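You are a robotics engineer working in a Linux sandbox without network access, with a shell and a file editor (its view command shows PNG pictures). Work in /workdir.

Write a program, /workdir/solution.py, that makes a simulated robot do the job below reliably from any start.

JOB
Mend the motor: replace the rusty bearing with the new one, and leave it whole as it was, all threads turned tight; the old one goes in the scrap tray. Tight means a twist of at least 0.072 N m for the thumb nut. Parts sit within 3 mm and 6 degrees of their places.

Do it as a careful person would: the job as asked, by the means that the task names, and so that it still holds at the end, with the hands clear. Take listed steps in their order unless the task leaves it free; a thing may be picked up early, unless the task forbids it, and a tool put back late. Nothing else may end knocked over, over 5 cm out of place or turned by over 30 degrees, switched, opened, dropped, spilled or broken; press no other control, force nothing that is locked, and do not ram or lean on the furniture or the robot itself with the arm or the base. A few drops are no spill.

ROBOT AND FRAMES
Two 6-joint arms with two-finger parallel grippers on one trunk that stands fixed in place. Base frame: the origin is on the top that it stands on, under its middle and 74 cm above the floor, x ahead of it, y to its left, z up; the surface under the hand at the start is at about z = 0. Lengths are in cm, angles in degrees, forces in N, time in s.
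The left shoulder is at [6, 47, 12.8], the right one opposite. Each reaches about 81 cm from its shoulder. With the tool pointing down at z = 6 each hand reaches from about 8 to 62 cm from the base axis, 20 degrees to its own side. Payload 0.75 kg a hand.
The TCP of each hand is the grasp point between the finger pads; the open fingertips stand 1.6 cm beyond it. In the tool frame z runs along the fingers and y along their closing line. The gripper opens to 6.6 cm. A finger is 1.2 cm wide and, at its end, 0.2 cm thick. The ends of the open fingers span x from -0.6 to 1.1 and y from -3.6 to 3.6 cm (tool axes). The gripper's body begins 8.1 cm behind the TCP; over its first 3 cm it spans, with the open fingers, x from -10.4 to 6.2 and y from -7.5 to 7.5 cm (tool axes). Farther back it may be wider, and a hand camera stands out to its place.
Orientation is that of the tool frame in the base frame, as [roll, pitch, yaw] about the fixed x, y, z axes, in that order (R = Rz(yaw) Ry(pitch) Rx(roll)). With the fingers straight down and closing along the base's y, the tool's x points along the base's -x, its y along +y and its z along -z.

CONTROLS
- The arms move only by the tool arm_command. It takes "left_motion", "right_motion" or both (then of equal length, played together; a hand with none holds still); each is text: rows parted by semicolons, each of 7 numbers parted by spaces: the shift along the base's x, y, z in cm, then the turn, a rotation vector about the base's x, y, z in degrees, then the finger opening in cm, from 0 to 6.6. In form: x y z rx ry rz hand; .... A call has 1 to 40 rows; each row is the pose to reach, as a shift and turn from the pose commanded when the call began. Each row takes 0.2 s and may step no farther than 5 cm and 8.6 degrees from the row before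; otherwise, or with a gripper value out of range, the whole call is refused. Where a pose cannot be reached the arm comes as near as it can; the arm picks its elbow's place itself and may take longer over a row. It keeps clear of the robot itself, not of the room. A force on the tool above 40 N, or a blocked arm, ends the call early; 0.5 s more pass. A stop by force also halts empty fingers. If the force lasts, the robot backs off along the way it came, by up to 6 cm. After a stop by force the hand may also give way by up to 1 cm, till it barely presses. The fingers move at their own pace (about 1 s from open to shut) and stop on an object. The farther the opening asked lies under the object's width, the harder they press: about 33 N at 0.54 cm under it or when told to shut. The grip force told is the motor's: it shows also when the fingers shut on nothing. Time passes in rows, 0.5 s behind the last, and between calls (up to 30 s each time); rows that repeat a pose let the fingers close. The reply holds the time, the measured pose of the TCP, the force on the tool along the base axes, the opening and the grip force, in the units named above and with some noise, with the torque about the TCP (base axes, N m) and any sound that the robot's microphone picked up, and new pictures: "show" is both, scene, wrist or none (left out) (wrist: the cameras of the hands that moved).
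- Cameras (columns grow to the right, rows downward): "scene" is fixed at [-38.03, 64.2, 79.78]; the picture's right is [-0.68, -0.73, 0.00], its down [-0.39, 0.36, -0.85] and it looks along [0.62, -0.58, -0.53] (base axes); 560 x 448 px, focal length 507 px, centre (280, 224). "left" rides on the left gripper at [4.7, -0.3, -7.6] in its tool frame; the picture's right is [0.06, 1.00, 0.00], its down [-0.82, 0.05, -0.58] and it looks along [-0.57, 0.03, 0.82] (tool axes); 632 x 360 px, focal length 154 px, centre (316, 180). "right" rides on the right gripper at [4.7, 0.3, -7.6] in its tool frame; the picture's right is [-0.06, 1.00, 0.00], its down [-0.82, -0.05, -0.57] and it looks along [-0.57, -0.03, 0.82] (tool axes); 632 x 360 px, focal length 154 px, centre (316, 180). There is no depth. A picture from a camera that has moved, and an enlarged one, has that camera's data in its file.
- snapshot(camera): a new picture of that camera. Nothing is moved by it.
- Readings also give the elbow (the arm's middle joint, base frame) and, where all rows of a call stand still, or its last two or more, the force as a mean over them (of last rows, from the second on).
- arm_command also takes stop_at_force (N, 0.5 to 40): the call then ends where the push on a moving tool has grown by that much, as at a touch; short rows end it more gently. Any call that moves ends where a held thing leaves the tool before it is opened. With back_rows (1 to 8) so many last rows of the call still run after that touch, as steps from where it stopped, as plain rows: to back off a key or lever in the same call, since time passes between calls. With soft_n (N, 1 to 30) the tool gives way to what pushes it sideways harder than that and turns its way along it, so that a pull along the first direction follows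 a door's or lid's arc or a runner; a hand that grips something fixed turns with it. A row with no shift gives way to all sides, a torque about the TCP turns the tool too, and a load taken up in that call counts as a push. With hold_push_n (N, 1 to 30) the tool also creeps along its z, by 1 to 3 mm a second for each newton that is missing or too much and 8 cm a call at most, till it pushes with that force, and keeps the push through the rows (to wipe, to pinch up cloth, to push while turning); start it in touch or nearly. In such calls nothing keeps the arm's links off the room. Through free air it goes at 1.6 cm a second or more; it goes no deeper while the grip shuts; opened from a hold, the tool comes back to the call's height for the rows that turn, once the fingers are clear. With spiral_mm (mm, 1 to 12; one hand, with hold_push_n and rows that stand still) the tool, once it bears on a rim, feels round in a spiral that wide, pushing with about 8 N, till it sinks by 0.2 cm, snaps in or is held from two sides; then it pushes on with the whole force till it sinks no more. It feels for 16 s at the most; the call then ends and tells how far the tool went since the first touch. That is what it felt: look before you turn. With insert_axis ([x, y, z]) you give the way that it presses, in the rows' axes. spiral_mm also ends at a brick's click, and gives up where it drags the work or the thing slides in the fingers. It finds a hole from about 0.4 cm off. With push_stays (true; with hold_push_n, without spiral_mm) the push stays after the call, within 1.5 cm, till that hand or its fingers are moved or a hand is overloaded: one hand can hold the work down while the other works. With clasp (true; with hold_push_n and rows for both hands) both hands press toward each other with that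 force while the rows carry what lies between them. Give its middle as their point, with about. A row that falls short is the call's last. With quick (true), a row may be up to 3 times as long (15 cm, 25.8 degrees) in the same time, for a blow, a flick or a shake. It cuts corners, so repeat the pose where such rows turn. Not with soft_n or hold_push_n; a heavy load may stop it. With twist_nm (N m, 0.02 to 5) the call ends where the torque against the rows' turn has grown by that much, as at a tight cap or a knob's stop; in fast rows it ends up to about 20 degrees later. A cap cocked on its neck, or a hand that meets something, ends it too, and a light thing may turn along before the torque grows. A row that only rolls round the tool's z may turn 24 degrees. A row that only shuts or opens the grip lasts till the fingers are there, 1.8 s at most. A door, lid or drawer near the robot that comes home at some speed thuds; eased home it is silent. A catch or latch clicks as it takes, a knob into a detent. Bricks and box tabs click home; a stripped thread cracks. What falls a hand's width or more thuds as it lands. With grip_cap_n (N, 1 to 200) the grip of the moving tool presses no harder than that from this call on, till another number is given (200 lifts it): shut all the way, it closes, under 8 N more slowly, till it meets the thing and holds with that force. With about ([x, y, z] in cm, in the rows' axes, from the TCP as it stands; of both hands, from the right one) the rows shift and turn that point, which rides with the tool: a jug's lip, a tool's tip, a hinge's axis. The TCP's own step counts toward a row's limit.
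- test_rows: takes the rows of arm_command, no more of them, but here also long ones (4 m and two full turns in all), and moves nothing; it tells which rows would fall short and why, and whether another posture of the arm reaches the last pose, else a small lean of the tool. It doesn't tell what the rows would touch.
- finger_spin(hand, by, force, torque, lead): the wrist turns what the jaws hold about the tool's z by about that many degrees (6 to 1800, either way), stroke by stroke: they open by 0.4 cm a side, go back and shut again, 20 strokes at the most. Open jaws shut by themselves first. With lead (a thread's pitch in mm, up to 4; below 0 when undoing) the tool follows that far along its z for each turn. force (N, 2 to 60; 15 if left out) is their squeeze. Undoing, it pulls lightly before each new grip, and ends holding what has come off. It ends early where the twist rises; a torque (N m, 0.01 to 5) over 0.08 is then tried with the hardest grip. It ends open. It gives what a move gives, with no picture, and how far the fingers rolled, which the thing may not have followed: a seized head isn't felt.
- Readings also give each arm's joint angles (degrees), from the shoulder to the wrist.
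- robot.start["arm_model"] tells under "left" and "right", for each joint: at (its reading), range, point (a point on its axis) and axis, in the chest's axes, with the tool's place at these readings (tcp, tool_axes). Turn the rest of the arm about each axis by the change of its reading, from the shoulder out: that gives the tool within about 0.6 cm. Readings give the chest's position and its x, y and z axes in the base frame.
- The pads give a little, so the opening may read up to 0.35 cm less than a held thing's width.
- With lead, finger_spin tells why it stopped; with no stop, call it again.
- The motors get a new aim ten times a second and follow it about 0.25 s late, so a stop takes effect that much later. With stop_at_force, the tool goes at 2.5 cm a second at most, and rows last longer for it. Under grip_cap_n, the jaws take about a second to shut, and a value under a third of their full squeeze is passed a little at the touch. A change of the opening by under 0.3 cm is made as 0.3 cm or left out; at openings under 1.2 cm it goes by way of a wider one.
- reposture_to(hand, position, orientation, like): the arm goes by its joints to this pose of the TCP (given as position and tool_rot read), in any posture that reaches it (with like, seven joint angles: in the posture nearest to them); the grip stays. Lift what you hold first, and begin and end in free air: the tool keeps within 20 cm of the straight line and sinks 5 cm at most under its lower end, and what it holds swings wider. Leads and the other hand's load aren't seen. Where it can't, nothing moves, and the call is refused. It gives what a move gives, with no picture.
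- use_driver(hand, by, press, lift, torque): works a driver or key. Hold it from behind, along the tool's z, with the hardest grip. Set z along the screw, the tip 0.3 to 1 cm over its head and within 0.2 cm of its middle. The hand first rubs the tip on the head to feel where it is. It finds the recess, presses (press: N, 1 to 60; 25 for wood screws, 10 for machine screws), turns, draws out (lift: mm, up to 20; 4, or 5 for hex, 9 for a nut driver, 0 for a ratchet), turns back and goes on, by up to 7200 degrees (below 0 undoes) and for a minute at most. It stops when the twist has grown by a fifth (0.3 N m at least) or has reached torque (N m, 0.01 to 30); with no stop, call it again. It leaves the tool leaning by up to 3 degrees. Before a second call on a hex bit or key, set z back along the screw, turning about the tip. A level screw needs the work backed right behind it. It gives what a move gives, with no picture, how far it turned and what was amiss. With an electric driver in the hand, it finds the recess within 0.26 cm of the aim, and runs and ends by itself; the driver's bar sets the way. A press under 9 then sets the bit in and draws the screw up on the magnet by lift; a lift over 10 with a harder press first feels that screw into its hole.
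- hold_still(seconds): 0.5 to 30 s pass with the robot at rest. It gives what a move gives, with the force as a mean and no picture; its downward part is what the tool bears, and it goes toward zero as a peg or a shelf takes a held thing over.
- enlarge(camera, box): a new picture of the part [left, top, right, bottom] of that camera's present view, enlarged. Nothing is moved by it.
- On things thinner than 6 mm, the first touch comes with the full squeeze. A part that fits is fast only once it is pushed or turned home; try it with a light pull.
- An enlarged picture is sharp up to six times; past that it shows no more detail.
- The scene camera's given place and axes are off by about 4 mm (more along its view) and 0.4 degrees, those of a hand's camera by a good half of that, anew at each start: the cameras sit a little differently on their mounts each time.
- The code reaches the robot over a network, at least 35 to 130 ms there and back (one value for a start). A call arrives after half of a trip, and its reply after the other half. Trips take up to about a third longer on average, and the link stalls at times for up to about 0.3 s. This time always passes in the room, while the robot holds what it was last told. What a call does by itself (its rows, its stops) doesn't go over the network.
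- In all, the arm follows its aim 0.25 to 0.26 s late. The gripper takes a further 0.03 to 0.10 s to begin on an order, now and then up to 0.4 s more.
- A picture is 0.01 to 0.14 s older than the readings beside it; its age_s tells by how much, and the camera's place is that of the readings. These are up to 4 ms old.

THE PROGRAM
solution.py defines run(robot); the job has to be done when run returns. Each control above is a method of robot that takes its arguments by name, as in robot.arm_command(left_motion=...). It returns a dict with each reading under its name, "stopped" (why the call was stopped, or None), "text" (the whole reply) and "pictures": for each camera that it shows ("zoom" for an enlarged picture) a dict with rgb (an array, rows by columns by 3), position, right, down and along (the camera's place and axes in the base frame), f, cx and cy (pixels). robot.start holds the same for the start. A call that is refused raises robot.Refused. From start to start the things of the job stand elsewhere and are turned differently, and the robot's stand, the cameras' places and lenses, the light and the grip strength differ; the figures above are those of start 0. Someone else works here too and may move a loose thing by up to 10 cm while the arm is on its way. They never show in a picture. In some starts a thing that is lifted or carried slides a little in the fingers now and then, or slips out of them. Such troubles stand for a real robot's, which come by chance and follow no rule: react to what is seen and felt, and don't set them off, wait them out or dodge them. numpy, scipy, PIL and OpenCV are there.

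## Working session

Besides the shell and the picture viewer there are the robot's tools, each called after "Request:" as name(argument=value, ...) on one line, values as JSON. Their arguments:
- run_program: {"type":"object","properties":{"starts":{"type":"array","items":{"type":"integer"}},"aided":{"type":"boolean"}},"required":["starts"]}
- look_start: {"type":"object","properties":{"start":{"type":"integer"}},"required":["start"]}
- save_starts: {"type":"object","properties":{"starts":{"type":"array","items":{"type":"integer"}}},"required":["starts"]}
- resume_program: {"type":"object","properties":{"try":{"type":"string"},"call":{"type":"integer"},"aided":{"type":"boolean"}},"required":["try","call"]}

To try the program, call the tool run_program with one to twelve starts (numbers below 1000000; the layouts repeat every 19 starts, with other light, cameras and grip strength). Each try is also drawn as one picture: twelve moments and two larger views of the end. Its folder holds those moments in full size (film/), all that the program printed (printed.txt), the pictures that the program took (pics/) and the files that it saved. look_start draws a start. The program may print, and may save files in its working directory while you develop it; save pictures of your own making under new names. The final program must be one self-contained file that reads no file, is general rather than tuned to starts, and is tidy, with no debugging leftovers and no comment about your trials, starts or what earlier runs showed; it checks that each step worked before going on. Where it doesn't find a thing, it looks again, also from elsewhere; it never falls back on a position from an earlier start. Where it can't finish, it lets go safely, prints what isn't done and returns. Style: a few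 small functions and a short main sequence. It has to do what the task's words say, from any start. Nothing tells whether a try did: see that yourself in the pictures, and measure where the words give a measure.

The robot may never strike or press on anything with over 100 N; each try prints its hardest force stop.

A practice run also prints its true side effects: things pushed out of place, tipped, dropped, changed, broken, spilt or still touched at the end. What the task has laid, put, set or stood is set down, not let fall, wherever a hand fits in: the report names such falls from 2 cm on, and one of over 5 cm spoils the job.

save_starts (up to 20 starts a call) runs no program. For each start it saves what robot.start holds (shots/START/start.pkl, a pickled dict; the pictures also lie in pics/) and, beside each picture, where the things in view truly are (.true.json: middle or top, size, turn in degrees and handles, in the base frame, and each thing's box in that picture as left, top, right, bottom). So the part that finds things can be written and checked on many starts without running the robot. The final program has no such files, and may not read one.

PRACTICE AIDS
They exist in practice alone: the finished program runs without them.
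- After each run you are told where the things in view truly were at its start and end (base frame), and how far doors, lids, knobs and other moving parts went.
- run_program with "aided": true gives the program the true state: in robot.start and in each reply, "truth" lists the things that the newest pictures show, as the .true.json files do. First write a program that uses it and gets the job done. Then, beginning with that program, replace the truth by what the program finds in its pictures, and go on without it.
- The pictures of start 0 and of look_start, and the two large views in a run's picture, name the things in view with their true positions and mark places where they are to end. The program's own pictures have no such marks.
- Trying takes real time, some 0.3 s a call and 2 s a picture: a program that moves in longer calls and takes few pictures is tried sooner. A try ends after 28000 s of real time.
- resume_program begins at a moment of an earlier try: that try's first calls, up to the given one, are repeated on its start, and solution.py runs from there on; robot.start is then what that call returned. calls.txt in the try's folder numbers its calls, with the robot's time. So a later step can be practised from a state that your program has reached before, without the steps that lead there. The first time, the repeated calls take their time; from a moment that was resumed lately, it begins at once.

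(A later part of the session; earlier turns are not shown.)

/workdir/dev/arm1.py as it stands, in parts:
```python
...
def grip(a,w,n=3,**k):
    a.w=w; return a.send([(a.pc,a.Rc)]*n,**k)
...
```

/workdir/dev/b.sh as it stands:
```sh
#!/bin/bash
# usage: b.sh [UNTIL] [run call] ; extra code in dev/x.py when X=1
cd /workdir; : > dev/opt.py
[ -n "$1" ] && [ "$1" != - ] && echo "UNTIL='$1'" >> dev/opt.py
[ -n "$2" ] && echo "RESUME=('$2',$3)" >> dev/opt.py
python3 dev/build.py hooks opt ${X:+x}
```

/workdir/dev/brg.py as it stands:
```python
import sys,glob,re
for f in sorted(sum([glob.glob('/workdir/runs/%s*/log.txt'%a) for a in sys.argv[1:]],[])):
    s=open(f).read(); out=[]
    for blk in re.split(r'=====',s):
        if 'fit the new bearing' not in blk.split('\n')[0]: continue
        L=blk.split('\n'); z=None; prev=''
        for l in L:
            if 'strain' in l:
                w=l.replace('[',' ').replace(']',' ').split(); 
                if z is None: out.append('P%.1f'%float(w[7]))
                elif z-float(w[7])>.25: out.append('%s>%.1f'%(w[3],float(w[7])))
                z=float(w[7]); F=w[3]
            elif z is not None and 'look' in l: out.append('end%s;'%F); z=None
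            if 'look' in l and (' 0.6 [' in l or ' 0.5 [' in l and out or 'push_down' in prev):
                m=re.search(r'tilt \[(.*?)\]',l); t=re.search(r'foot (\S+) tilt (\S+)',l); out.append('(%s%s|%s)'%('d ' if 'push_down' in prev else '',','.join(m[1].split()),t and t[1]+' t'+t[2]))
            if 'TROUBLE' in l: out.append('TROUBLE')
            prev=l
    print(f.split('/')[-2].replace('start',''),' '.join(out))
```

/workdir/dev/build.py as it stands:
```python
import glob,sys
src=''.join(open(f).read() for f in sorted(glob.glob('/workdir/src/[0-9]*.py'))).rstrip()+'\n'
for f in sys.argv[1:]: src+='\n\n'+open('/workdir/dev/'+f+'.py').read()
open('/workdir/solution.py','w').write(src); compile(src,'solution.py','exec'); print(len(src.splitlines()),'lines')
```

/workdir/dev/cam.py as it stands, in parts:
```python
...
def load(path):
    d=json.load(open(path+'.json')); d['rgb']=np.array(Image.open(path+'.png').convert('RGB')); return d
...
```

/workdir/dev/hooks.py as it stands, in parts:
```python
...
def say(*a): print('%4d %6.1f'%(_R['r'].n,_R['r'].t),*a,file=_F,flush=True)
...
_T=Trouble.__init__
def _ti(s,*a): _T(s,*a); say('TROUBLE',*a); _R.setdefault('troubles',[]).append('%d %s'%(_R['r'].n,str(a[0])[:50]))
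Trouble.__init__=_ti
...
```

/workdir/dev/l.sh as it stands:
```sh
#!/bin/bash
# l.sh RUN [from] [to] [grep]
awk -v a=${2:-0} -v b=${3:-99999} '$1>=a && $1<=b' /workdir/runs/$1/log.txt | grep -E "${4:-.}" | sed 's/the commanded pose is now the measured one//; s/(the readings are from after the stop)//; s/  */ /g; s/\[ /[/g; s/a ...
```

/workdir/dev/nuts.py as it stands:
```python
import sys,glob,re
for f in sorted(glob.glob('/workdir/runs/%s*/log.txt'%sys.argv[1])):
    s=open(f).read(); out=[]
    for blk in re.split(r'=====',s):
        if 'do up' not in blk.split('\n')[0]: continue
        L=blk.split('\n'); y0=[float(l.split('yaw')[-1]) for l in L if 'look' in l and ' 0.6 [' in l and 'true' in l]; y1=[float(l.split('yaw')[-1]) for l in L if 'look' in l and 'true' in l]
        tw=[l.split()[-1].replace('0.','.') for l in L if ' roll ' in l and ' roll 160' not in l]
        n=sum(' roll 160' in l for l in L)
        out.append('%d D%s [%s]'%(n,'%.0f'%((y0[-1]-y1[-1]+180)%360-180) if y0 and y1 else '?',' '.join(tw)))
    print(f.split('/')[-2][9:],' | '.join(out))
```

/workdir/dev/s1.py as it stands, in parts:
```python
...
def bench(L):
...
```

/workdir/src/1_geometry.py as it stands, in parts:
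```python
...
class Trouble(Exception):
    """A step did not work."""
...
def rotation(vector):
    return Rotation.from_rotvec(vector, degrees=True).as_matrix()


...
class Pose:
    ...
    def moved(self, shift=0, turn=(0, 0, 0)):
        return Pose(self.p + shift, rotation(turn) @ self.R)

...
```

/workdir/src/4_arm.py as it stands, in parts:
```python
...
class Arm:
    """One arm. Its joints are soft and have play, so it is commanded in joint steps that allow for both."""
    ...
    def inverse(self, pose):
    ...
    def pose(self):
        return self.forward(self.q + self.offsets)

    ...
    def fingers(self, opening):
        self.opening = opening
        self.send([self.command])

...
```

```bash
cd /workdir; cat > dev/x.py <<'EOF'
_rng=np.random.default_rng(int(_os.getcwd().split('start')[-1])); _follow=Arm.follow; _drops=[]
def _f(arm,path):
    carry=arm.load and _sys._getframe(2).f_code.co_name=='travel'
    if carry and arm.load.name not in _drops[-1:] and _rng.random()<(.04 if 'nut' in arm.load.name else .13):
        k=_rng.integers(1,len(path)+1); _follow(arm,path[:k]); arm.fingers(arm.load.width+.5); _drops.append(arm.load.name)
        say('DROP',arm.load.name,(arm.pose@arm.load.grip.inverse()).p); arm.fingers(0); arm.robot.hold_still(seconds=1); arm.robot.snapshot(camera='scene')
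        say('LANDED',[(t['name'],t['centre'],t['tilt']) for t in _R['r'].truth if 'centre' in t and arm.load.name.split()[-1] in t['name']])
        raise Trouble('DROP '+arm.load.name)
    _follow(arm,path)
Arm.follow=_f
_prep=prepare
def prepare(bench):
    _prep(bench); t=bench.things['scrap tray']; t.true=t.pose
_ms=measure_seat
def measure_seat(bench,*a):
    _ms(bench,*a); t=bench.things['scrap tray']
    if _rng.random()<.5: t.pose=t.pose.moved(rotation(_rng.uniform(0,360)*Z)@X*8,_rng.uniform(-30,30)*Z); say('TRAY belief',t.pose.p)
EOF
cp dev/x.py dev/x_drop.py; sed -i 's/\[\])\[:6\]/[])[:8]/; s/str(a\[0\])\[:50\]/str(a[0]).replace("stopped in ","")[:44]/' dev/hooks.py; X=1 dev/b.sh -
```

```text
1465 lines
```

Request:
run_program(starts=[42,43,44,45,46,47,48,49,50,51,52,53], aided=true)

```text
start 42: the program ran to its end; ended at 374 s after 310 calls; force stops 0; side effects: mo collar on the floor; picture: runs/050_start42/film.png
truly, at the start (base frame, cm): new bearing middle [10.6, -2.0, 0.8], turned -22.0 degrees; fan wheel middle [30.0, -1.0, 14.8], turned -90.0 degrees; fan cowl middle [30.0, -1.0, 14.3], turned -90.0 degrees; scrap tray top [29.6, -19.4, 0.4], turned -111.0 degrees; scrap tray middle [29.6, -19.4, 1.4], turned -111.0 degrees; leaflet middle [56.8, -8.4, 13.3], turned -86.0 degrees
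truly, at the end (base frame, cm): new bearing middle [10.6, -2.0, 0.8], turned -22.0 degrees; end shield middle [30.7, -1.0, 12.1], turned -90.0 degrees; fan wheel middle [30.0, -1.0, 14.8], turned -90.0 degrees; thumb nut middle [35.4, -1.0, 12.5], turned -90.0 degrees; thumb nut middle [27.3, 3.7, 12.5], turned -90.0 degrees; thumb nut middle [27.3, -5.7, 12.5], turned -90.0 degrees; fan cowl middle [29.9, 22.7, 5.1], turned -72.0 degrees; scrap tray top [29.6, -19.4, 0.4], turned -111.0 degrees; scrap tray middle [29.6, -19.4, 1.4], turned -111.0 degrees; leaflet middle [56.8, -8.4, 13.3], turned -86.0 degrees
GAVE UP in take off the collar a place is out of reach
['142 DROP collar', '183 a place is out of reach', '225 a place is out of reach', '267 a place is out of reach', '309 a place is out of reach']

start 43: the program ran to its end; ended at 1069 s after 794 calls; force stops 0; side effects: mo worn was dropped, not set down; picture: runs/050_start43/film.png
truly, at the start (base frame, cm): new bearing middle [20.4, -3.3, 0.8], turned 157.0 degrees; fan wheel middle [35.0, 4.0, 14.8], turned -90.0 degrees; fan cowl middle [35.0, 4.0, 14.3], turned -90.0 degrees; scrap tray top [28.6, -24.4, 0.4], turned -117.0 degrees; scrap tray middle [28.6, -24.4, 1.4], turned -117.0 degrees; leaflet middle [60.8, 12.3, 13.3], turned -94.0 degrees
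truly, at the end (base frame, cm): new bearing middle [20.4, -3.3, 0.8], turned 157.0 degrees; end shield middle [46.2, 43.0, 1.5], turned -42.0 degrees; fan wheel middle [17.1, 22.4, 1.1], turned -98.0 degrees; thumb nut middle [13.0, 10.1, 0.9], turned -60.0 degrees; thumb nut middle [47.4, 17.8, 0.9], turned -62.0 degrees; thumb nut middle [35.6, -12.8, 0.9], turned -67.0 degrees; fan collar middle [19.7, 11.9, 0.6], turned -103.0 degrees; fan cowl middle [35.0, 28.1, 5.1], turned -6.0 degrees; rusty bearing middle [31.7, -25.6, 1.2], turned 81.0 degrees; scrap tray top [29.2, -24.5, 0.4], turned -118.0 degrees; scrap tray middle [29.2, -24.5, 1.4], turned -118.0 degrees; leaflet middle [60.8, 12.3, 13.3], turned -94.0 degrees
GAVE UP in put the rusty bearing in the scrap tray the rusty bearing was not found
['117 DROP fan cowl', '365 DROP second thumb nut', '554 DROP rusty bearing', '613 the rusty bearing was not found', '674 the rusty bearing was not found', '729 the rusty bearing was not found', '788 the rusty bearing was not found']

start 44: the program ran to its end; ended at 371 s after 325 calls; force stops 0; side effects: none; picture: runs/050_start44/film.png
truly, at the start (base frame, cm): new bearing middle [44.2, -11.0, 0.8], turned -172.0 degrees; fan wheel middle [35.0, -1.0, 14.8], turned -90.0 degrees; fan cowl middle [35.0, -1.0, 14.3], turned -90.0 degrees; scrap tray top [33.0, -25.4, 0.4], turned 60.0 degrees; scrap tray middle [33.0, -25.4, 1.4], turned 60.0 degrees; leaflet middle [61.5, 0.2, 13.3], turned -89.0 degrees
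truly, at the end (base frame, cm): new bearing middle [44.2, -11.0, 0.8], turned -172.0 degrees; end shield middle [35.7, -1.0, 12.1], turned -90.0 degrees; fan wheel middle [35.0, -1.0, 14.8], turned -90.0 degrees; thumb nut middle [40.4, -1.0, 12.5], turned -90.0 degrees; thumb nut middle [32.3, 3.7, 12.5], turned -90.0 degrees; thumb nut middle [32.3, -5.7, 12.5], turned -90.0 degrees; fan collar middle [35.0, -1.0, 16.5], turned -90.0 degrees; fan cowl middle [23.3, 39.0, 5.1], turned 174.0 degrees; scrap tray top [33.0, -25.4, 0.4], turned 60.0 degrees; scrap tray middle [33.0, -25.4, 1.4], turned 60.0 degrees
GAVE UP in take off the fan cowl the fan cowl was not found
['112 DROP fan cowl', '163 the fan cowl was not found', '217 the fan cowl was not found', '270 the fan cowl was not found', '321 the fan cowl was not found']

start 45: the program ran to its end; ended at 1202 s after 952 calls; force stops 1, the hardest at 40 N; side effects: none; picture: runs/050_start45/film.png
truly, at the start (base frame, cm): new bearing middle [22.4, 17.5, 0.8], turned -71.0 degrees; fan wheel middle [20.0, 4.0, 14.8], turned -90.0 degrees; fan cowl middle [20.0, 4.0, 14.3], turned -90.0 degrees; scrap tray top [25.9, -15.0, 0.4], turned 114.0 degrees; leaflet middle [46.6, 7.2, 13.3], turned -90.0 degrees
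truly, at the end (base frame, cm): end shield middle [20.7, 4.0, 12.1], turned -90.0 degrees; fan wheel middle [26.1, 31.2, 1.1], turned -56.0 degrees; thumb nut middle [25.4, 4.0, 12.5], turned -93.0 degrees; thumb nut middle [16.2, 4.3, 12.5], turned 25.0 degrees; thumb nut middle [8.9, -11.1, 0.9], turned -59.0 degrees; fan collar middle [19.0, 23.2, 0.6], turned -78.0 degrees; fan cowl middle [-3.2, 20.0, 5.1], turned -127.0 degrees; rusty bearing middle [26.0, -15.1, 1.2], turned -94.0 degrees; scrap tray top [26.0, -15.0, 0.4], turned 114.0 degrees; scrap tray middle [26.0, -15.0, 1.4], turned 114.0 degrees; leaflet middle [46.6, 7.2, 13.3], turned -90.0 degrees
GAVE UP in do up the second thumb nut a place is out of reach
['437 DROP end shield', '497 DROP rusty bearing', '617 DROP end shield', '768 DROP second thumb nut', '810 a place is out of reach', '854 a place is out of reach', '905 the second thumb nut was not found', '948 a place is out of reach']

start 46: the program ran to its end; ended at 1073 s after 704 calls; force stops 0; side effects: none; picture: runs/050_start46/film.png
truly, at the start (base frame, cm): new bearing middle [26.4, -14.2, 0.8], turned 32.0 degrees; fan wheel middle [30.0, 4.0, 14.8], turned -90.0 degrees; fan cowl middle [30.0, 4.0, 14.3], turned -90.0 degrees; scrap tray top [33.1, -34.3, 0.4], turned -74.0 degrees; scrap tray middle [33.1, -34.3, 1.4], turned -74.0 degrees; leaflet middle [54.9, -1.4, 13.3], turned -92.0 degrees
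truly, at the end (base frame, cm): 
GAVE UP in take off the end shield the end shield was not found
['113 DROP fan cowl', '165 DROP collar', '499 DROP end shield', '551 the end shield was not found', '600 the end shield was not found', '650 the end shield was not found', '700 the end shield was not found']

start 47: the program ran to its end; ended at 1104 s after 839 calls; force stops 1, the hardest at 40 N; side effects: none; picture: runs/050_start47/film.png
truly, at the start (base frame, cm): new bearing middle [38.1, -12.6, 0.8], turned 127.0 degrees; fan wheel middle [30.0, 4.0, 14.8], turned -90.0 degrees; thumb nut middle [27.3, -0.7, 12.5], turned -90.0 degrees; fan cowl middle [30.0, 4.0, 14.3], turned -90.0 degrees; scrap tray top [35.7, -26.6, 0.4], turned -107.0 degrees; scrap tray middle [35.7, -26.6, 1.4], turned -107.0 degrees; leaflet middle [50.9, 13.8, 13.3], turned -87.0 degrees
truly, at the end (base frame, cm): end shield middle [30.7, 4.0, 12.1], turned -90.0 degrees; fan wheel middle [11.7, 10.9, 1.1], turned -109.0 degrees; thumb nut middle [31.4, 6.9, 12.4], turned 173.0 degrees; thumb nut middle [24.7, 24.4, 0.9], turned -63.0 degrees; thumb nut middle [30.5, -14.1, 0.9], turned -71.0 degrees; fan collar middle [29.8, 20.9, 0.6], turned -86.0 degrees; fan cowl middle [33.5, 47.5, 5.1], turned -29.0 degrees; rusty bearing middle [35.6, -26.6, 1.2], turned -88.0 degrees; scrap tray top [35.8, -26.6, 0.4], turned -107.0 degrees; scrap tray middle [35.8, -26.6, 1.4], turned -107.0 degrees; leaflet middle [50.9, 13.8, 13.3], turned -87.0 degrees
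GAVE UP in do up the first thumb nut a place is out of reach
['142 DROP collar', '611 DROP end shield', '661 DROP first thumb nut', '704 a place is out of reach', '746 a place is out of reach', '791 a place is out of reach', '835 a place is out of reach']

start 48: the program ran to its end; ended at 1025 s after 748 calls; force stops 0; side effects: none; picture: runs/050_start48/film.png
truly, at the start (base frame, cm): new bearing middle [26.0, -15.6, 0.8], turned 176.0 degrees; fan wheel middle [30.0, -1.0, 14.8], turned -90.0 degrees; fan cowl middle [30.0, -1.0, 14.3], turned -90.0 degrees; scrap tray top [15.6, -12.7, 0.4], turned -96.0 degrees; scrap tray middle [15.6, -12.7, 1.4], turned -96.0 degrees; leaflet middle [54.4, 4.2, 13.3], turned -84.0 degrees
truly, at the end (base frame, cm): new bearing middle [30.3, -3.5, 11.2], turned -148.0 degrees; end shield middle [5.9, 18.1, 1.5], turned -118.0 degrees; fan wheel middle [21.7, 17.5, 1.1], turned -90.0 degrees; thumb nut middle [32.6, -17.3, 0.9], turned -75.0 degrees; thumb nut middle [12.8, 9.8, 0.9], turned -72.0 degrees; thumb nut middle [29.0, -22.3, 0.9], turned 61.0 degrees; fan collar middle [32.1, 15.5, 0.6], turned -76.0 degrees; fan cowl middle [33.4, 35.2, 5.1], turned -50.0 degrees; rusty bearing middle [15.8, -12.6, 1.2], turned -86.0 degrees; scrap tray top [15.6, -12.7, 0.4], turned -96.0 degrees
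GAVE UP in fit the new bearing row 1 steps farther than a row can; nothing moved
['458 DROP third thumb nut', '680 DROP new bearing', '738 the new bearing was not found', '745 a place is out of reach']

start 49: the program ran to its end; ended at 1626 s after 1260 calls; force stops 3, the hardest at 40 N; side effects: none; picture: runs/050_start49/film.png
truly, at the start (base frame, cm): new bearing middle [23.8, -13.4, 0.8], turned -116.0 degrees; fan wheel middle [25.0, 4.0, 14.8], turned -90.0 degrees; thumb nut middle [22.3, 8.7, 12.5], turned -90.0 degrees; thumb nut middle [22.3, -0.7, 12.5], turned -90.0 degrees; fan cowl middle [25.0, 4.0, 14.3], turned -90.0 degrees; scrap tray top [-0.2, -16.7, 0.4], turned 14.0 degrees; leaflet middle [48.5, 3.0, 13.3], turned -84.0 degrees; scrap tray middle [-0.2, -16.7, 1.4], turned 14.0 degrees
truly, at the end (base frame, cm): 
finished take the hands away 1260 1625.7
['142 DROP collar', '230 DROP fan wheel', '499 DROP third thumb nut', '513 the fingers slipped off the third thumb nut', '578 DROP end shield', '635 DROP rusty bearing', '778 DROP end shield']

start 50: the program ran to its end; ended at 634 s after 377 calls; force stops 0; side effects: none; picture: runs/050_start50/film.png
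truly, at the start (base frame, cm): new bearing middle [39.6, -17.8, 0.8], turned 56.0 degrees; fan wheel middle [35.0, -1.0, 14.8], turned -90.0 degrees; fan cowl middle [35.0, -1.0, 14.3], turned -90.0 degrees; scrap tray top [15.9, -10.9, 0.4], turned 104.0 degrees; scrap tray middle [15.9, -10.9, 1.4], turned 104.0 degrees; leaflet middle [58.5, 3.2, 13.3], turned -88.0 degrees
truly, at the end (base frame, cm): new bearing middle [39.6, -17.8, 0.8], turned 56.0 degrees; end shield middle [35.7, -1.0, 12.1], turned -90.0 degrees; fan wheel middle [36.0, -4.2, 15.8], turned -123.0 degrees; thumb nut middle [40.4, -1.0, 12.5], turned -90.0 degrees; thumb nut middle [32.3, 3.7, 12.5], turned -90.0 degrees; thumb nut middle [32.3, -5.7, 12.5], turned -92.0 degrees; fan collar middle [20.3, 7.5, 0.6], turned -102.0 degrees; fan cowl middle [33.8, 23.0, 5.1], turned -73.0 degrees; scrap tray top [15.9, -10.9, 0.4], turned 104.0 degrees
GAVE UP in take off the fan wheel the fan wheel was not found
['172 DROP fan wheel', '222 the fan wheel was not found', '272 the fan wheel was not found', '322 the fan wheel was not found', '373 the fan wheel was not found']

start 51: the program ran to its end; ended at 1218 s after 922 calls; force stops 0; side effects: mo worn was dropped, not set down; picture: runs/050_start51/film.png
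truly, at the start (base frame, cm): new bearing middle [17.5, -2.3, 0.8], turned 57.0 degrees; fan wheel middle [35.0, 4.0, 14.8], turned -90.0 degrees; thumb nut middle [32.3, -0.7, 12.5], turned -90.0 degrees; fan cowl middle [35.0, 4.0, 14.3], turned -90.0 degrees; scrap tray top [39.5, -14.5, 0.4], turned 36.0 degrees; scrap tray middle [39.5, -14.5, 1.4], turned 36.0 degrees; leaflet middle [62.2, 6.3, 13.3], turned -88.0 degrees
truly, at the end (base frame, cm): 
GAVE UP in do up the first thumb nut a place is out of reach
['455 DROP end shield', '531 DROP rusty bearing', '601 DROP new bearing', '709 DROP first thumb nut', '762 the first thumb nut was not found', '814 the first thumb nut was not found', '869 the first thumb nut was not found', '918 a place is out of reach']

start 52: the program ran to its end; ended at 1561 s after 1285 calls; force stops 2, the hardest at 42 N; side effects: none; picture: runs/050_start52/film.png
truly, at the start (base frame, cm): new bearing middle [31.7, -12.0, 0.8], turned 36.0 degrees; fan wheel middle [30.0, 4.0, 14.8], turned -90.0 degrees; thumb nut middle [27.3, -0.7, 12.5], turned -90.0 degrees; fan cowl middle [30.0, 4.0, 14.3], turned -90.0 degrees; scrap tray top [21.3, -20.6, 0.4], turned -82.0 degrees; scrap tray middle [21.3, -20.6, 1.4], turned -82.0 degrees; leaflet middle [53.8, 7.3, 13.3], turned -89.0 degrees
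truly, at the end (base frame, cm): end shield middle [30.7, 4.0, 12.1], turned -90.0 degrees; fan wheel middle [30.0, 4.0, 14.8], turned -90.0 degrees; thumb nut middle [35.4, 4.0, 12.5], turned -105.0 degrees; thumb nut middle [27.3, 8.7, 12.5], turned -82.0 degrees; thumb nut middle [27.3, -0.7, 12.5], turned -68.0 degrees; fan collar middle [41.6, -9.6, 0.6], turned 141.0 degrees; fan cowl middle [29.7, 25.6, 5.1], turned -72.0 degrees; rusty bearing middle [21.3, -20.6, 1.2], turned -90.0 degrees; scrap tray top [21.3, -20.6, 0.4], turned -82.0 degrees; scrap tray middle [21.3, -20.6, 1.4], turned -82.0 degrees
GAVE UP in fit the collar the collar was not found
['140 DROP collar', '183 DROP fan wheel', '1065 DROP collar', '1118 the collar was not found', '1173 the collar was not found', '1225 the collar was not found', '1281 the collar was not found']

start 53: the program ran to its end; ended at 1614 s after 1242 calls; force stops 0; side effects: none; picture: runs/050_start53/film.png
truly, at the start (base frame, cm): new bearing middle [42.6, -17.3, 0.8], turned -76.0 degrees; fan wheel middle [35.0, -6.0, 14.8], turned -90.0 degrees; thumb nut middle [32.3, -1.3, 12.5], turned -90.0 degrees; fan cowl middle [35.0, -6.0, 14.3], turned -90.0 degrees; scrap tray top [13.5, -9.1, 0.4], turned -15.0 degrees; scrap tray middle [13.5, -9.1, 1.4], turned -15.0 degrees; leaflet middle [59.4, -4.8, 13.3], turned -97.0 degrees
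truly, at the end (base frame, cm): end shield middle [35.7, -6.0, 12.1], turned -90.0 degrees; fan wheel middle [47.4, -35.6, 1.1], turned -129.0 degrees; thumb nut middle [40.4, -6.0, 12.5], turned -88.0 degrees; thumb nut middle [32.3, -1.3, 12.5], turned -70.0 degrees; thumb nut middle [-1.3, -21.2, 0.9], turned -135.0 degrees; fan collar middle [18.0, -37.7, 0.6], turned 63.0 degrees; fan cowl middle [31.4, -29.9, 5.1], turned 116.0 degrees; rusty bearing middle [13.7, -9.1, 1.2], turned -93.0 degrees; scrap tray top [13.5, -9.0, 0.4], turned -15.0 degrees
GAVE UP in do up the third thumb nut the third thumb nut was not found
['109 DROP fan cowl', '161 DROP collar', '465 DROP third thumb nut', '591 DROP rusty bearing', '649 DROP new bearing', '1012 a place is out of reach', '1071 the third thumb nut was not found', '1130 the third thumb nut was not found']
```

```bash
cd /workdir; for r in runs/050*; do grep -E "^ *[0-9]+ +[0-9.]+ (DROP|LANDED|TRAY)" $r/log.txt | sed 's/  */ /g; s/ thumb nut//; s/\[ /[/' | awk -v r=${r: -2} '{$2=""; if($3=="LANDED"){$1="";$3="";print}else if($3=="TRAY"){print r,$0}else printf "%s %s",r,$0}' | sed "s/('[a-z ]*', /(/g" | cut -c1-190; done
```

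```text
42 139  DROP collar [20.56 4.88 20.8 ]   [([-137.0, 133.6, -73.0], 90)]
43 114  DROP fan cowl [31.71 23.81 19.27]   [([24.9, 26.3, 5.1], 0)]
43 362  DROP second [31.19 10.94 20.39]   [([17.1, 5.6, 0.9], 0), ([47.4, 17.8, 0.9], 180), ([32.3, -0.7, 12.5], 0)]
43 551  DROP rusty bearing [26.23 -22.92 21.02]   [([20.4, -3.3, 0.8], 0), ([31.7, -25.6, 1.2], 180)]
44 109  DROP fan cowl [26.45 12.6 20.05]   [([23.3, 39.0, 5.1], 180)]
45 434  DROP end shield [20.24 3.88 19.75]   [([20.7, 4.0, 12.1], 0)]
45 494  DROP rusty bearing [20.27 3.74 20.44]   [([22.4, 17.5, 0.8], 0), ([20.1, 4.0, 14.2], 8)]
45 614  DROP end shield [43.36 41.96 19.92]   [([42.3, 41.7, 1.5], 0)]
45 765  DROP second [17.57 8.08 17.5 ]   [([16.2, 4.3, 12.5], 177), ([8.9, -11.1, 0.9], 0)]
46 110  DROP fan cowl [26.68 26.82 19.09]   [([20.3, 33.6, 5.1], 0)]
46 162  DROP collar [14.92 14.34 15.4 ]   [([14.2, 15.9, 0.6], 180)]
46 496  DROP end shield [29.02 23.45 19.52]   [([11.4, 14.1, 2.2], 169)]
47 139  DROP collar [30.27 4.21 20.27]   [([30.0, 4.0, 16.7], 0)]
47 491  TRAY belief [28.69 -28.99 0. ]
47 608  DROP end shield [3.3 22.97 19.83]   [([3.5, 20.5, 1.5], 0)]
47 658  DROP first [30.93 7.94 20.83]   [([31.4, 6.9, 12.4], 90), ([24.7, 24.4, 0.9], 0), ([30.5, -14.1, 0.9], 0)]
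48 455  DROP third [28.33 -22.03 12.25]   [([32.6, -17.3, 0.9], 0), ([12.8, 9.8, 0.9], 0), ([35.9, -21.5, 0.8], 90)]
48 677  DROP new bearing [29.05 -3.33 20.78]   [([30.3, -3.5, 11.2], 0), ([15.8, -12.6, 1.2], 0)]
49 139  DROP collar [12.04 14.99 12.51]   [([8.1, -2.0, 0.7], 173)]
49 227  DROP fan wheel [0.92 17.6 20.4 ]   [([1.2, 17.2, 1.1], 0)]
49 496  DROP third [22.12 -0.38 18.4 ]   [([16.6, 22.3, 0.9], 0), ([22.3, -0.7, 13.0], 0)]
49 575  DROP end shield [24.32 19.76 19.71]   [([25.1, 19.5, 1.5], 0)]
49 632  DROP rusty bearing [11.87 -16.41 21.06]   [([23.8, -13.4, 0.8], 0), ([11.8, -16.7, 0.8], 180)]
49 775  DROP end shield [20.18 14.84 19.22]   [([48.1, 36.4, 1.5], 0)]
50 169  DROP fan wheel [34.57 -0.43 19.86]   [([35.4, -3.7, 16.0], 51)]
51 452  DROP end shield [40.57 40.06 19.56]   [([42.1, 38.5, 1.5], 0)]
51 491  TRAY belief [46.06 -10.28 0. ]
51 528  DROP rusty bearing [37.02 -17.99 25.4 ]   [([17.5, -2.3, 0.8], 0), ([41.6, -13.9, 1.2], 180)]
51 598  DROP new bearing [30.36 11.56 20.66]   [([17.5, -2.3, 0.8], 0), ([40.5, -14.0, 1.2], 180)]
51 706  DROP first [41.14 3.9 16.45]   [([16.1, 5.0, 0.9], 0), ([13.0, 11.6, 0.9], 0), ([20.6, -8.9, 0.9], 0)]
52 137  DROP collar [30.37 3.96 20.12]   [([30.0, 4.0, 16.7], 0)]
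52 180  DROP fan wheel [6.42 22.02 15.27]   [([6.1, 22.1, 1.1], 0)]
52 512  TRAY belief [23.18 -28.73 0. ]
52 1062  DROP collar [30.42 3.73 18.19]   [([41.6, -9.6, 0.6], 0)]
53 106  DROP fan cowl [26.82 -17.58 19.48]   [([16.1, -27.7, 5.1], 0)]
53 158  DROP collar [15.88 -22.69 6.98]   [([11.6, -22.7, 0.6], 180)]
53 462  DROP third [41.52 -43.42 9.88]   [([32.3, -1.3, 12.5], 0), ([32.3, -10.7, 12.5], 0)]
53 588  DROP rusty bearing [16.19 -15.86 20.67]   [([42.6, -17.3, 0.8], 0), ([13.6, -25.0, 0.8], 0)]
53 646  DROP new bearing [34.87 -6.14 18.66]   [([35.0, -5.9, 13.9], 8), ([13.7, -9.1, 1.2], 0)]
```

```bash
cd /workdir; dev/l.sh 050_start52 1060 1120; echo; dev/l.sh 050_start53 440 530 "look|MISS|park|TROUB|surv"; dev/l.sh 050_start53 950 1075; echo; dev/l.sh 050_start48 677 750
```

```text
1062 1309.3 HEARD thud
1062 1309.3 DROP collar [30.42 3.73 18.19]
1065 1312.0 LANDED [('fan collar', [41.6, -9.6, 0.6], 0)]
1065 1312.0 TROUBLE DROP collar
1069 1314.3 MISS collar l 2 [30.38 3.95 15.97] tilt [0. 0.1] yaw 0.0 0.00/0.00 rel [0.46 0.04 5.14] w3.31 true [41.6, -9.6] foot 0.0 tilt 0 yaw 141.0
1074 1319.4 MISS collar l 2.5 [29.85 5. 0. ] tilt [0. 0.] yaw 0.0 0.00/0.00 rel [-0.32 0.15 28.01] w6.59 true [41.6, -9.6] foot 0.0 tilt 0 yaw 141.0
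1077 1321.5 MISS collar l 2.5 [22.5 11.31 0. ] tilt [0. 0.] yaw 0.0 0.00/0.00 rel [-0.09 0.12 27.39] w6.59 true [41.6, -9.6] foot 0.0 tilt 0 yaw 141.0
1101 1346.3 survey
1107 1354.4 MISS collar l 2.5 [42.06 -10.03 0. ] tilt [0. 0.] yaw 0.0 0.00/0.00 rel [-0.45 0.22 36.81] w6.59 true [41.6, -9.6] foot 0.0 tilt 0 yaw 141.0
1112 1361.2 MISS collar l 2.5 [34.19 -51.78 0. ] tilt [0. 0.] yaw 0.0 0.00/0.00 rel [-36.8 0.09 56.07] w6.59 true [41.6, -9.6] foot 0.0 tilt 0 yaw 141.0
1115 1365.8 MISS collar l 2.5 [8.57 -36.32 0. ] tilt [0. 0.] yaw 0.0 0.00/0.00 rel [-39.65 0.07 38.13] w6.59 true [41.6, -9.6] foot 0.0 tilt 0 yaw 141.0
1118 1370.1 MISS collar l 2.5 [20. -28.85 0. ] tilt [0. 0.] yaw 0.0 0.00/0.00 rel [-22.53 -0.4 41.08] w6.59 true [41.6, -9.6] foot 0.0 tilt 0 yaw 141.0
1118 1370.1 TROUBLE the collar was not found

 449 604.1 look third r 2 [32.08 -10.96 12.15] tilt [-1.1 -1.9] yaw -0.0 0.84/1.00 rel [0.04 0.06 5.04] w3.01 true [32.3, -10.7] foot 11.6 tilt 0 yaw -90.0
 451 605.4 look third r 0.5 [32.12 -10.93 12.1 ] tilt [-1.3 -2.1] yaw -0.0 0.81/1.00 rel [0.21 -0.14 3.46] w3.01 true [32.3, -10.7] foot 11.6 tilt 0 yaw -90.0
 456 609.5 look third r 0.4 [32.13 -11.04 13.87] tilt [0.6 -0.4] yaw 0.1 0.83/1.00 rel [-0.05 -0.01 2.38] w1.54 true [32.3, -10.7] foot 11.6 tilt 0 yaw -90.0
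 456 609.5 park third [41.5 -43.5 0. ]
 465 621.7 TROUBLE DROP third
 469 626.1 MISS third r 2 [41.52 -43.43 0. ] tilt [0. 0.] yaw -48.7 0.00/0.00 rel [0.55 0.15 5.98] w3.00 true [32.3, -10.7] foot 11.6 tilt 0 yaw -90.0
 474 631.9 MISS third r 2.5 [44.67 -50.72 -0.75] tilt [-0.1 0.2] yaw -48.7 0.60/1.00 rel [0.21 -3.72 28.27] w6.60 true [32.3, -10.7] foot 11.6 tilt 0 yaw -90.0
 479 637.2 MISS third r 2.5 [47.09 -35.84 0. ] tilt [0. 0.] yaw -48.7 0.00/0.00 rel [0.16 0.09 27.47] w6.60 true [32.3, -10.7] foot 11.6 tilt 0 yaw -90.0
 505 667.9 survey
 508 671.2 look third r 2.5 [44.47 -50.55 0.09] tilt [-0.3 0. ] yaw 0.0 0.68/1.00 rel [-0.82 -3.37 27.25] w6.60 true [32.3, -10.7] foot 11.6 tilt 0 yaw -90.0
 511 677.2 look third r 2 [44.71 -50.77 -0.63] tilt [-0.7 -0.3] yaw -15.0 0.65/1.00 rel [-0.14 -0.33 6.38] w3.00 true [32.3, -10.7] foot 11.6 tilt 0 yaw -90.0
 513 680.2 look third r 0.5 [44.75 -50.72 -0.64] tilt [-1.3 -1.8] yaw -15.0 0.63/1.00 rel [-0.17 0.08 2.7 ] w3.00 true [32.3, -10.7] foot 11.6 tilt 0 yaw -90.0
 517 683.4 look* third r 0.4 [44.57 -50.47 0.32] tilt [4. 2.9] yaw -15.3 0.61/1.00 rel [0.01 -0.02 2.62] w1.53 true [32.3, -10.7] foot 11.6 tilt 0 yaw -90.0
 517 683.4 park third [5. -16. 0.]
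 522 695.9 look third r 0.4 [4.67 -15.89 4.05] tilt [-0.3 -0.2] yaw 38.1 0.60/1.00 rel [0.01 -0.02 2.63] w1.53 true [32.3, -10.7] foot 11.6 tilt 0 yaw -90.0
 530 706.1 look third r 0.6 [5.15 -15.99 -0.59] tilt [-0.3 -2.9] yaw 38.1 0.65/1.00 rel [-0.04 0.08 2.65] w3.03 true [32.3, -10.7] foot 11.6 tilt 0 yaw -90.0
 954 1219.8 roll -15 -16 [32.05 -1.55 13.67] F [-5.4 -8.7 -1.2] w1.51 Tz 0.12 0.12
 955 1220.5 roll -10 -11 [32.06 -1.55 13.68] F [-0.2 0.2 0. ] w1.51 Tz 0.21 0.21
 956 1221.3 roll -5 -6 [32.07 -1.55 13.68] F [3.3 5. 3. ] w1.51 Tz 0.26 0.26
 957 1222.1 roll 0 -1 [32.07 -1.55 13.67] F [2.7 4.8 2.6] w1.51 Tz 0.25 0.25
 961 1224.6 look second r 0.5 [32.13 -1.55 11.5 ] tilt [-0.3 0.1] yaw -0.2 0.80/1.00 rel [-0.11 0.14 2.74] w3.01 true [32.3, -1.3] foot 11.6 tilt 0 yaw -70.0
 962 1225.7 ===== 15 do up the third
 967 1233.3 MISS third r 2 [5.15 -15.99 -0.59] tilt [0. 0.] yaw 38.1 0.00/0.00 rel [0.38 -0.09 5.56] w3.01 true [0.1, -20.1] foot 0.0 tilt 180 yaw -134.0
 972 1239.6 MISS third r 2.5 [-1.72 -21.48 -0.36] tilt [-0.2 0.2] yaw 38.1 0.58/1.00 rel [-0.32 0.94 28.33] w6.60 true [-1.3, -21.2] foot 0.0 tilt 180 yaw -135.0
 976 1244.1 MISS third r 2.5 [13.46 -9.43 0.77] tilt [0. -0.1] yaw 38.1 0.51/0.58 rel [0.22 0.44 26.8 ] w6.60 true [-1.3, -21.2] foot 0.0 tilt 180 yaw -135.0
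1003 1277.0 survey
1006 1282.8 look third r 2.5 [-1.63 -21.46 -0.73] tilt [0.1 0.2] yaw -0.0 0.81/1.00 rel [-0.12 0.75 28.61] w6.60 true [-1.3, -21.2] foot 0.0 tilt 180 yaw -135.0
1009 1288.7 look third r 2 [-1.46 -21.25 -2.14] tilt [0.4 0.3] yaw -15.0 0.77/1.00 rel [-2.21 0.22 6.2 ] w3.00 true [-1.3, -21.2] foot 0.0 tilt 180 yaw -135.0
1011 1291.3 MISS third r 2 [-1.4 -21.27 -1.45] tilt [0.2 0.1] yaw -30.0 0.51/1.00 rel [-0.78 -0.05 4.43] w3.00 true [-1.3, -21.2] foot 0.0 tilt 180 yaw -135.0
1012 1295.1 TROUBLE a place is out of reach
1016 1302.0 MISS third r 2 [5.15 -15.99 -0.59] tilt [0. 0.] yaw 38.1 0.00/0.00 rel [0.16 0.2 5.76] w3.00 true [-1.3, -21.2] foot 0.0 tilt 180 yaw -135.0
1021 1308.2 look third r 2.5 [-1.62 -21.45 -0.72] tilt [0. 0.3] yaw 38.0 0.84/1.00 rel [-0.36 0.85 28.75] w6.60 true [-1.3, -21.2] foot 0.0 tilt 180 yaw -135.0
1024 1314.9 MISS third r 2 [-1.54 -21.28 -0.69] tilt [0.3 -0.9] yaw 98.0 0.59/0.93 rel [1.89 -0.72 5.5 ] w3.00 true [-1.3, -21.2] foot 0.0 tilt 180 yaw -135.0
1030 1325.8 MISS third r 2.5 [13.44 -9.4 -0.65] tilt [-0. -0.1] yaw 38.1 0.49/0.60 rel [0.22 0.25 28.21] w6.60 true [-1.3, -21.2] foot 0.0 tilt 180 yaw -135.0
1057 1358.9 survey
1060 1364.7 MISS third r 2.5 [-1.69 -21.52 -0.72] tilt [-0.1 0.1] yaw 0.0 0.52/1.00 rel [-0.04 0.84 28.58] w6.60 true [-1.3, -21.2] foot 0.0 tilt 180 yaw -135.0
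1064 1371.8 MISS third r 2.5 [31.1 19.64 0. ] tilt [0. 0.] yaw 0.0 0.00/0.00 rel [-5.33 -0.1 38.95] w6.60 true [32.3, -1.3] foot 11.6 tilt 0 yaw -70.0
1068 1376.5 MISS third r 2.5 [-7.45 -12.05 0. ] tilt [0. 0.] yaw 0.0 0.00/0.00 rel [-0.7 3.86 28.07] w6.60 true [-1.3, -21.2] foot 0.0 tilt 180 yaw -135.0
1071 1381.5 MISS third r 2.5 [30.74 -37.58 0. ] tilt [0. 0.] yaw 0.0 0.00/0.00 rel [0.02 0.09 28.07] w6.60 true [40.4, -6.0] foot 11.6 tilt 0 yaw -88.0
1071 1381.5 TROUBLE the third was not found
1075 1388.3 MISS third r 2 [5.15 -15.99 -0.59] tilt [0. 0.] yaw 38.1 0.00/0.00 rel [0.08 -0.12 5.52] w3.00 true [-1.3, -21.2] foot 0.0 tilt 180 yaw -135.0

 677 928.6 HEARD thud
 677 928.6 DROP new bearing [29.05 -3.33 20.78]
 680 931.6 LANDED [('new bearing', [30.3, -3.5, 11.2], 0), ('rusty bearing', [15.8, -12.6, 1.2], 0)]
 680 931.6 TROUBLE DROP new bearing
 683 933.8 MISS new bearing r 2 [27.68 -0.77 10.79] tilt [-0.6 -0.6] yaw -0.0 0.20/0.40 rel [1.33 1.6 5.87] w4.53 true [30.3, -3.5] foot 10.5 tilt 0 yaw -148.0
 689 941.9 MISS new bearing r 2.5 [33.78 2.32 0. ] tilt [0. 0.] yaw -0.0 0.00/0.41 rel [0.07 -0.17 30.32] w6.60 true [30.3, -3.5] foot 10.5 tilt 0 yaw -148.0
 692 944.5 MISS new bearing r 2.5 [22.06 0.18 0. ] tilt [0. 0.] yaw -0.0 0.00/0.00 rel [-0.07 0.03 28.37] w6.60 true [30.3, -3.5] foot 10.5 tilt 0 yaw -148.0
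 720 978.8 survey
 724 986.4 MISS new bearing r 2.5 [31.71 14.66 0.37] tilt [-0.3 0. ] yaw 0.0 0.28/0.42 rel [-1.88 -1.61 36.06] w6.60 true [30.3, -3.5] foot 10.5 tilt 0 yaw -148.0
 729 991.8 MISS new bearing r 2.5 [31.41 -20.29 0. ] tilt [0. 0.] yaw 0.0 0.00/0.00 rel [-0.08 0.03 27.57] w6.60 true [30.3, -3.5] foot 10.5 tilt 0 yaw -148.0
 734 997.1 MISS new bearing r 2.5 [5.81 -45.97 0. ] tilt [0. 0.] yaw 0.0 0.00/0.00 rel [12.71 1.51 38.71] w6.60 true [15.8, -12.6] foot 0.4 tilt 0 yaw -86.0
 738 1003.2 MISS new bearing r 2.5 [-9.25 -41.88 0. ] tilt [0. 0.] yaw 0.0 0.00/0.00 rel [3.79 19.95 15.78] w6.60 true [15.8, -12.6] foot 0.4 tilt 0 yaw -86.0
 738 1003.2 TROUBLE the new bearing was not found
 745 1024.3 TROUBLE a place is out of reach
 746 1024.3 REFUSED arm_command row 1 steps farther than a row can; nothing moved
 747 1024.3 REFUSED arm_command row 1 steps farther than a row can; nothing moved
 748 1024.3 REFUSED arm_command row 1 steps farther than a row can; nothing moved
```

```bash
cd /workdir; python3 dev/brg.py 050; python3 dev/nuts.py 050 | grep D; dev/l.sh 050_start49 496 516; dev/l.sh 050_start52 510 545 | grep -v strain
```

```text
050_42 
050_43 
050_44 
050_45 (d -0.8,1.5|13.3 t1) (-0.6,1.6|13.3 t1) P16.6 -13>16.0 -16>15.6 -19>14.9 end-25; (0.,0.4|11.4 t1)
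050_46 
050_47 (d -0.1,-1.3|13.5 t1) (-0.,-1.2|13.5 t1) P16.9 -13>16.3 -16>16.0 -19>15.3 -22>15.1 end-25; (-0.1,-0.7|11.4 t0)
050_48 TROUBLE TROUBLE TROUBLE
050_49 (d -0.7,-1.7|0.0 t0) (-0.7,-1.5|0.0 t0) P16.9 -7>16.6 end-25; (-0.4,-3.9|0.0 t0) P16.3 -25>15.1 end-28; (0.9,-1.3|0.0 t0)
050_50 
050_51 TROUBLE (0.,-0.7|0.0 t0) (d -1.,1.3|0.4 t180) (-0.6,1.5|0.4 t180) P16.7 -7>16.2 -10>15.5 -13>15.0 end-25; (-0.4,0.7|0.4 t180)
050_52 (d -1.3,-1.6|13.5 t1) (-1.,-1.5|13.5 t1) P16.8 end-31; (-1.8,-3.1|12.6 t3) P16.4 -28>15.1 end-31; (-0.4,-0.5|11.4 t0)
050_53 TROUBLE (3.2,7.|12.8 t8) P15.8 end8; (d -0.5,-0.7|13.2 t0) (-0.5,-0.5|13.2 t0) P16.5 -13>15.8 -16>15.2 -19>14.8 end-25; (-0.6,-0.4|11.4 t0)
45 7 D24 [.19 .24 .19 .11] | 0 D? []
47 0 D? []
49 7 D0 [.16 .10 .09 .20 .24 .22] | 7 D0 [.23 .19 .13 .08 .11] | 7 D0 [.10 .07 .16 .23 .20 .17]
51 0 D? []
52 7 D11 [.24 .19 .15 .10 .18] | 7 D23 [.30 .19 .19 .12] | 7 D17 [.14 .14 .17 .27]
53 7 D9 [.21 .14 .06 .12 .20] | 7 D19 [.12 .21 .26 .25] | 0 D? []
 496 660.1 DROP third [22.12 -0.38 18.4 ]
 499 662.7 LANDED [('thumb nut', [16.6, 22.3, 0.9], 0), ('thumb nut', [22.3, -0.7, 13.0], 0)]
 499 662.7 TROUBLE DROP third
 503 665.7 look third r 2 [22.21 -0.26 12.06] tilt [0.4 0.3] yaw -0.0 0.83/1.00 rel [0.37 -0.01 4.86] w2.99 true [22.3, -0.7] foot 12.1 tilt 0 yaw -74.0
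 505 667.0 look third r 0.5 [22.26 -0.21 12.06] tilt [0. 0.3] yaw -0.0 0.79/1.00 rel [-0.11 -0.05 2.77] w2.99 true [22.3, -0.7] foot 12.1 tilt 0 yaw -74.0
 511 675.0 STOP  row 5 (right hand): the held thing left the tool; 
 513 677.0 roll -160 51 [20.44 0.21 14.21] F [-1.2 -1.3 4.1] w0.00 Tz -0.01 -0.01
 513 677.0 TROUBLE the fingers slipped off the third
 511 659.3 look rusty bearing r 0.5 [30.38 3.92 11.56] tilt [-0.5 -0.4] yaw -0.0 0.84/0.92 rel [0.79 -0.12 2.18] w4.54 true [30.0, 4.0] foot 11.4 tilt 0 yaw -90.0
 512 660.7 TRAY belief [23.18 -28.73 0. ]
 512 660.7 ===== 10 put the rusty bearing in the scrap tray
 514 661.8 look rusty bearing r 2 [30.38 3.9 11.56] tilt [-0.8 -0.5] yaw -0.0 0.92/1.00 rel [1.61 -0.05 4.82] w4.54 true [30.0, 4.0] foot 11.4 tilt 0 yaw -90.0
 516 663.1 look rusty bearing r 0.5 [30.38 3.92 11.58] tilt [-0.4 -0.5] yaw -0.0 0.85/0.92 rel [0.64 0.01 2.22] w4.54 true [30.0, 4.0] foot 11.4 tilt 0 yaw -90.0
 518 665.5 grasp [30.34 3.87 13.68] F [4.8 13.4 1.9] w3.10
 526 672.5 look rusty bearing r 0.4 [30.4 4.05 19.35] tilt [-0.9 -1.5] yaw -0.1 0.81/1.00 rel [0.51 -0.01 2.09] w3.10 true [30.0, 4.1] foot 19.2 tilt 1 yaw -90.0
 530 680.5 MISS scrap tray r 3 [23.18 -28.73 0. ] tilt [0. 0.] yaw 85.1 0.00/0.18 rel [0.01 -2.57 14.47] w3.10 true [21.3, -20.6] foot 0.0 tilt 0 yaw -82.0
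 537 687.6 look scrap tray r 2.5 [21.93 -20.88 -0.61] tilt [0.4 -0.3] yaw 97.5 0.79/1.00 rel [-0.2 -0.34 28.18] w3.10 true [21.3, -20.6] foot 0.0 tilt 0 yaw -82.0
 539 690.8 look scrap tray r 3 [22.02 -20.71 -0.29] tilt [0.4 -0.2] yaw 97.5 0.78/0.75 rel [0.8 -0.31 14.91] w3.10 true [21.3, -20.6] foot 0.0 tilt 0 yaw -82.0
 541 694.6 look scrap tray r 3 [21.73 -20.64 -0.05] tilt [0.9 -0.4] yaw 97.6 0.79/0.82 rel [2.43 0.25 7.5 ] w3.10 true [21.3, -20.6] foot 0.0 tilt 0 yaw -82.0
 543 697.4 look rusty bearing r 0.4 [21.65 -20.69 4.35] tilt [-0.4 -0.2] yaw -0.5 0.83/1.00 rel [0.51 -0.01 2.09] w3.10 true [21.2, -20.7] foot 4.3 tilt 0 yaw -90.0
```

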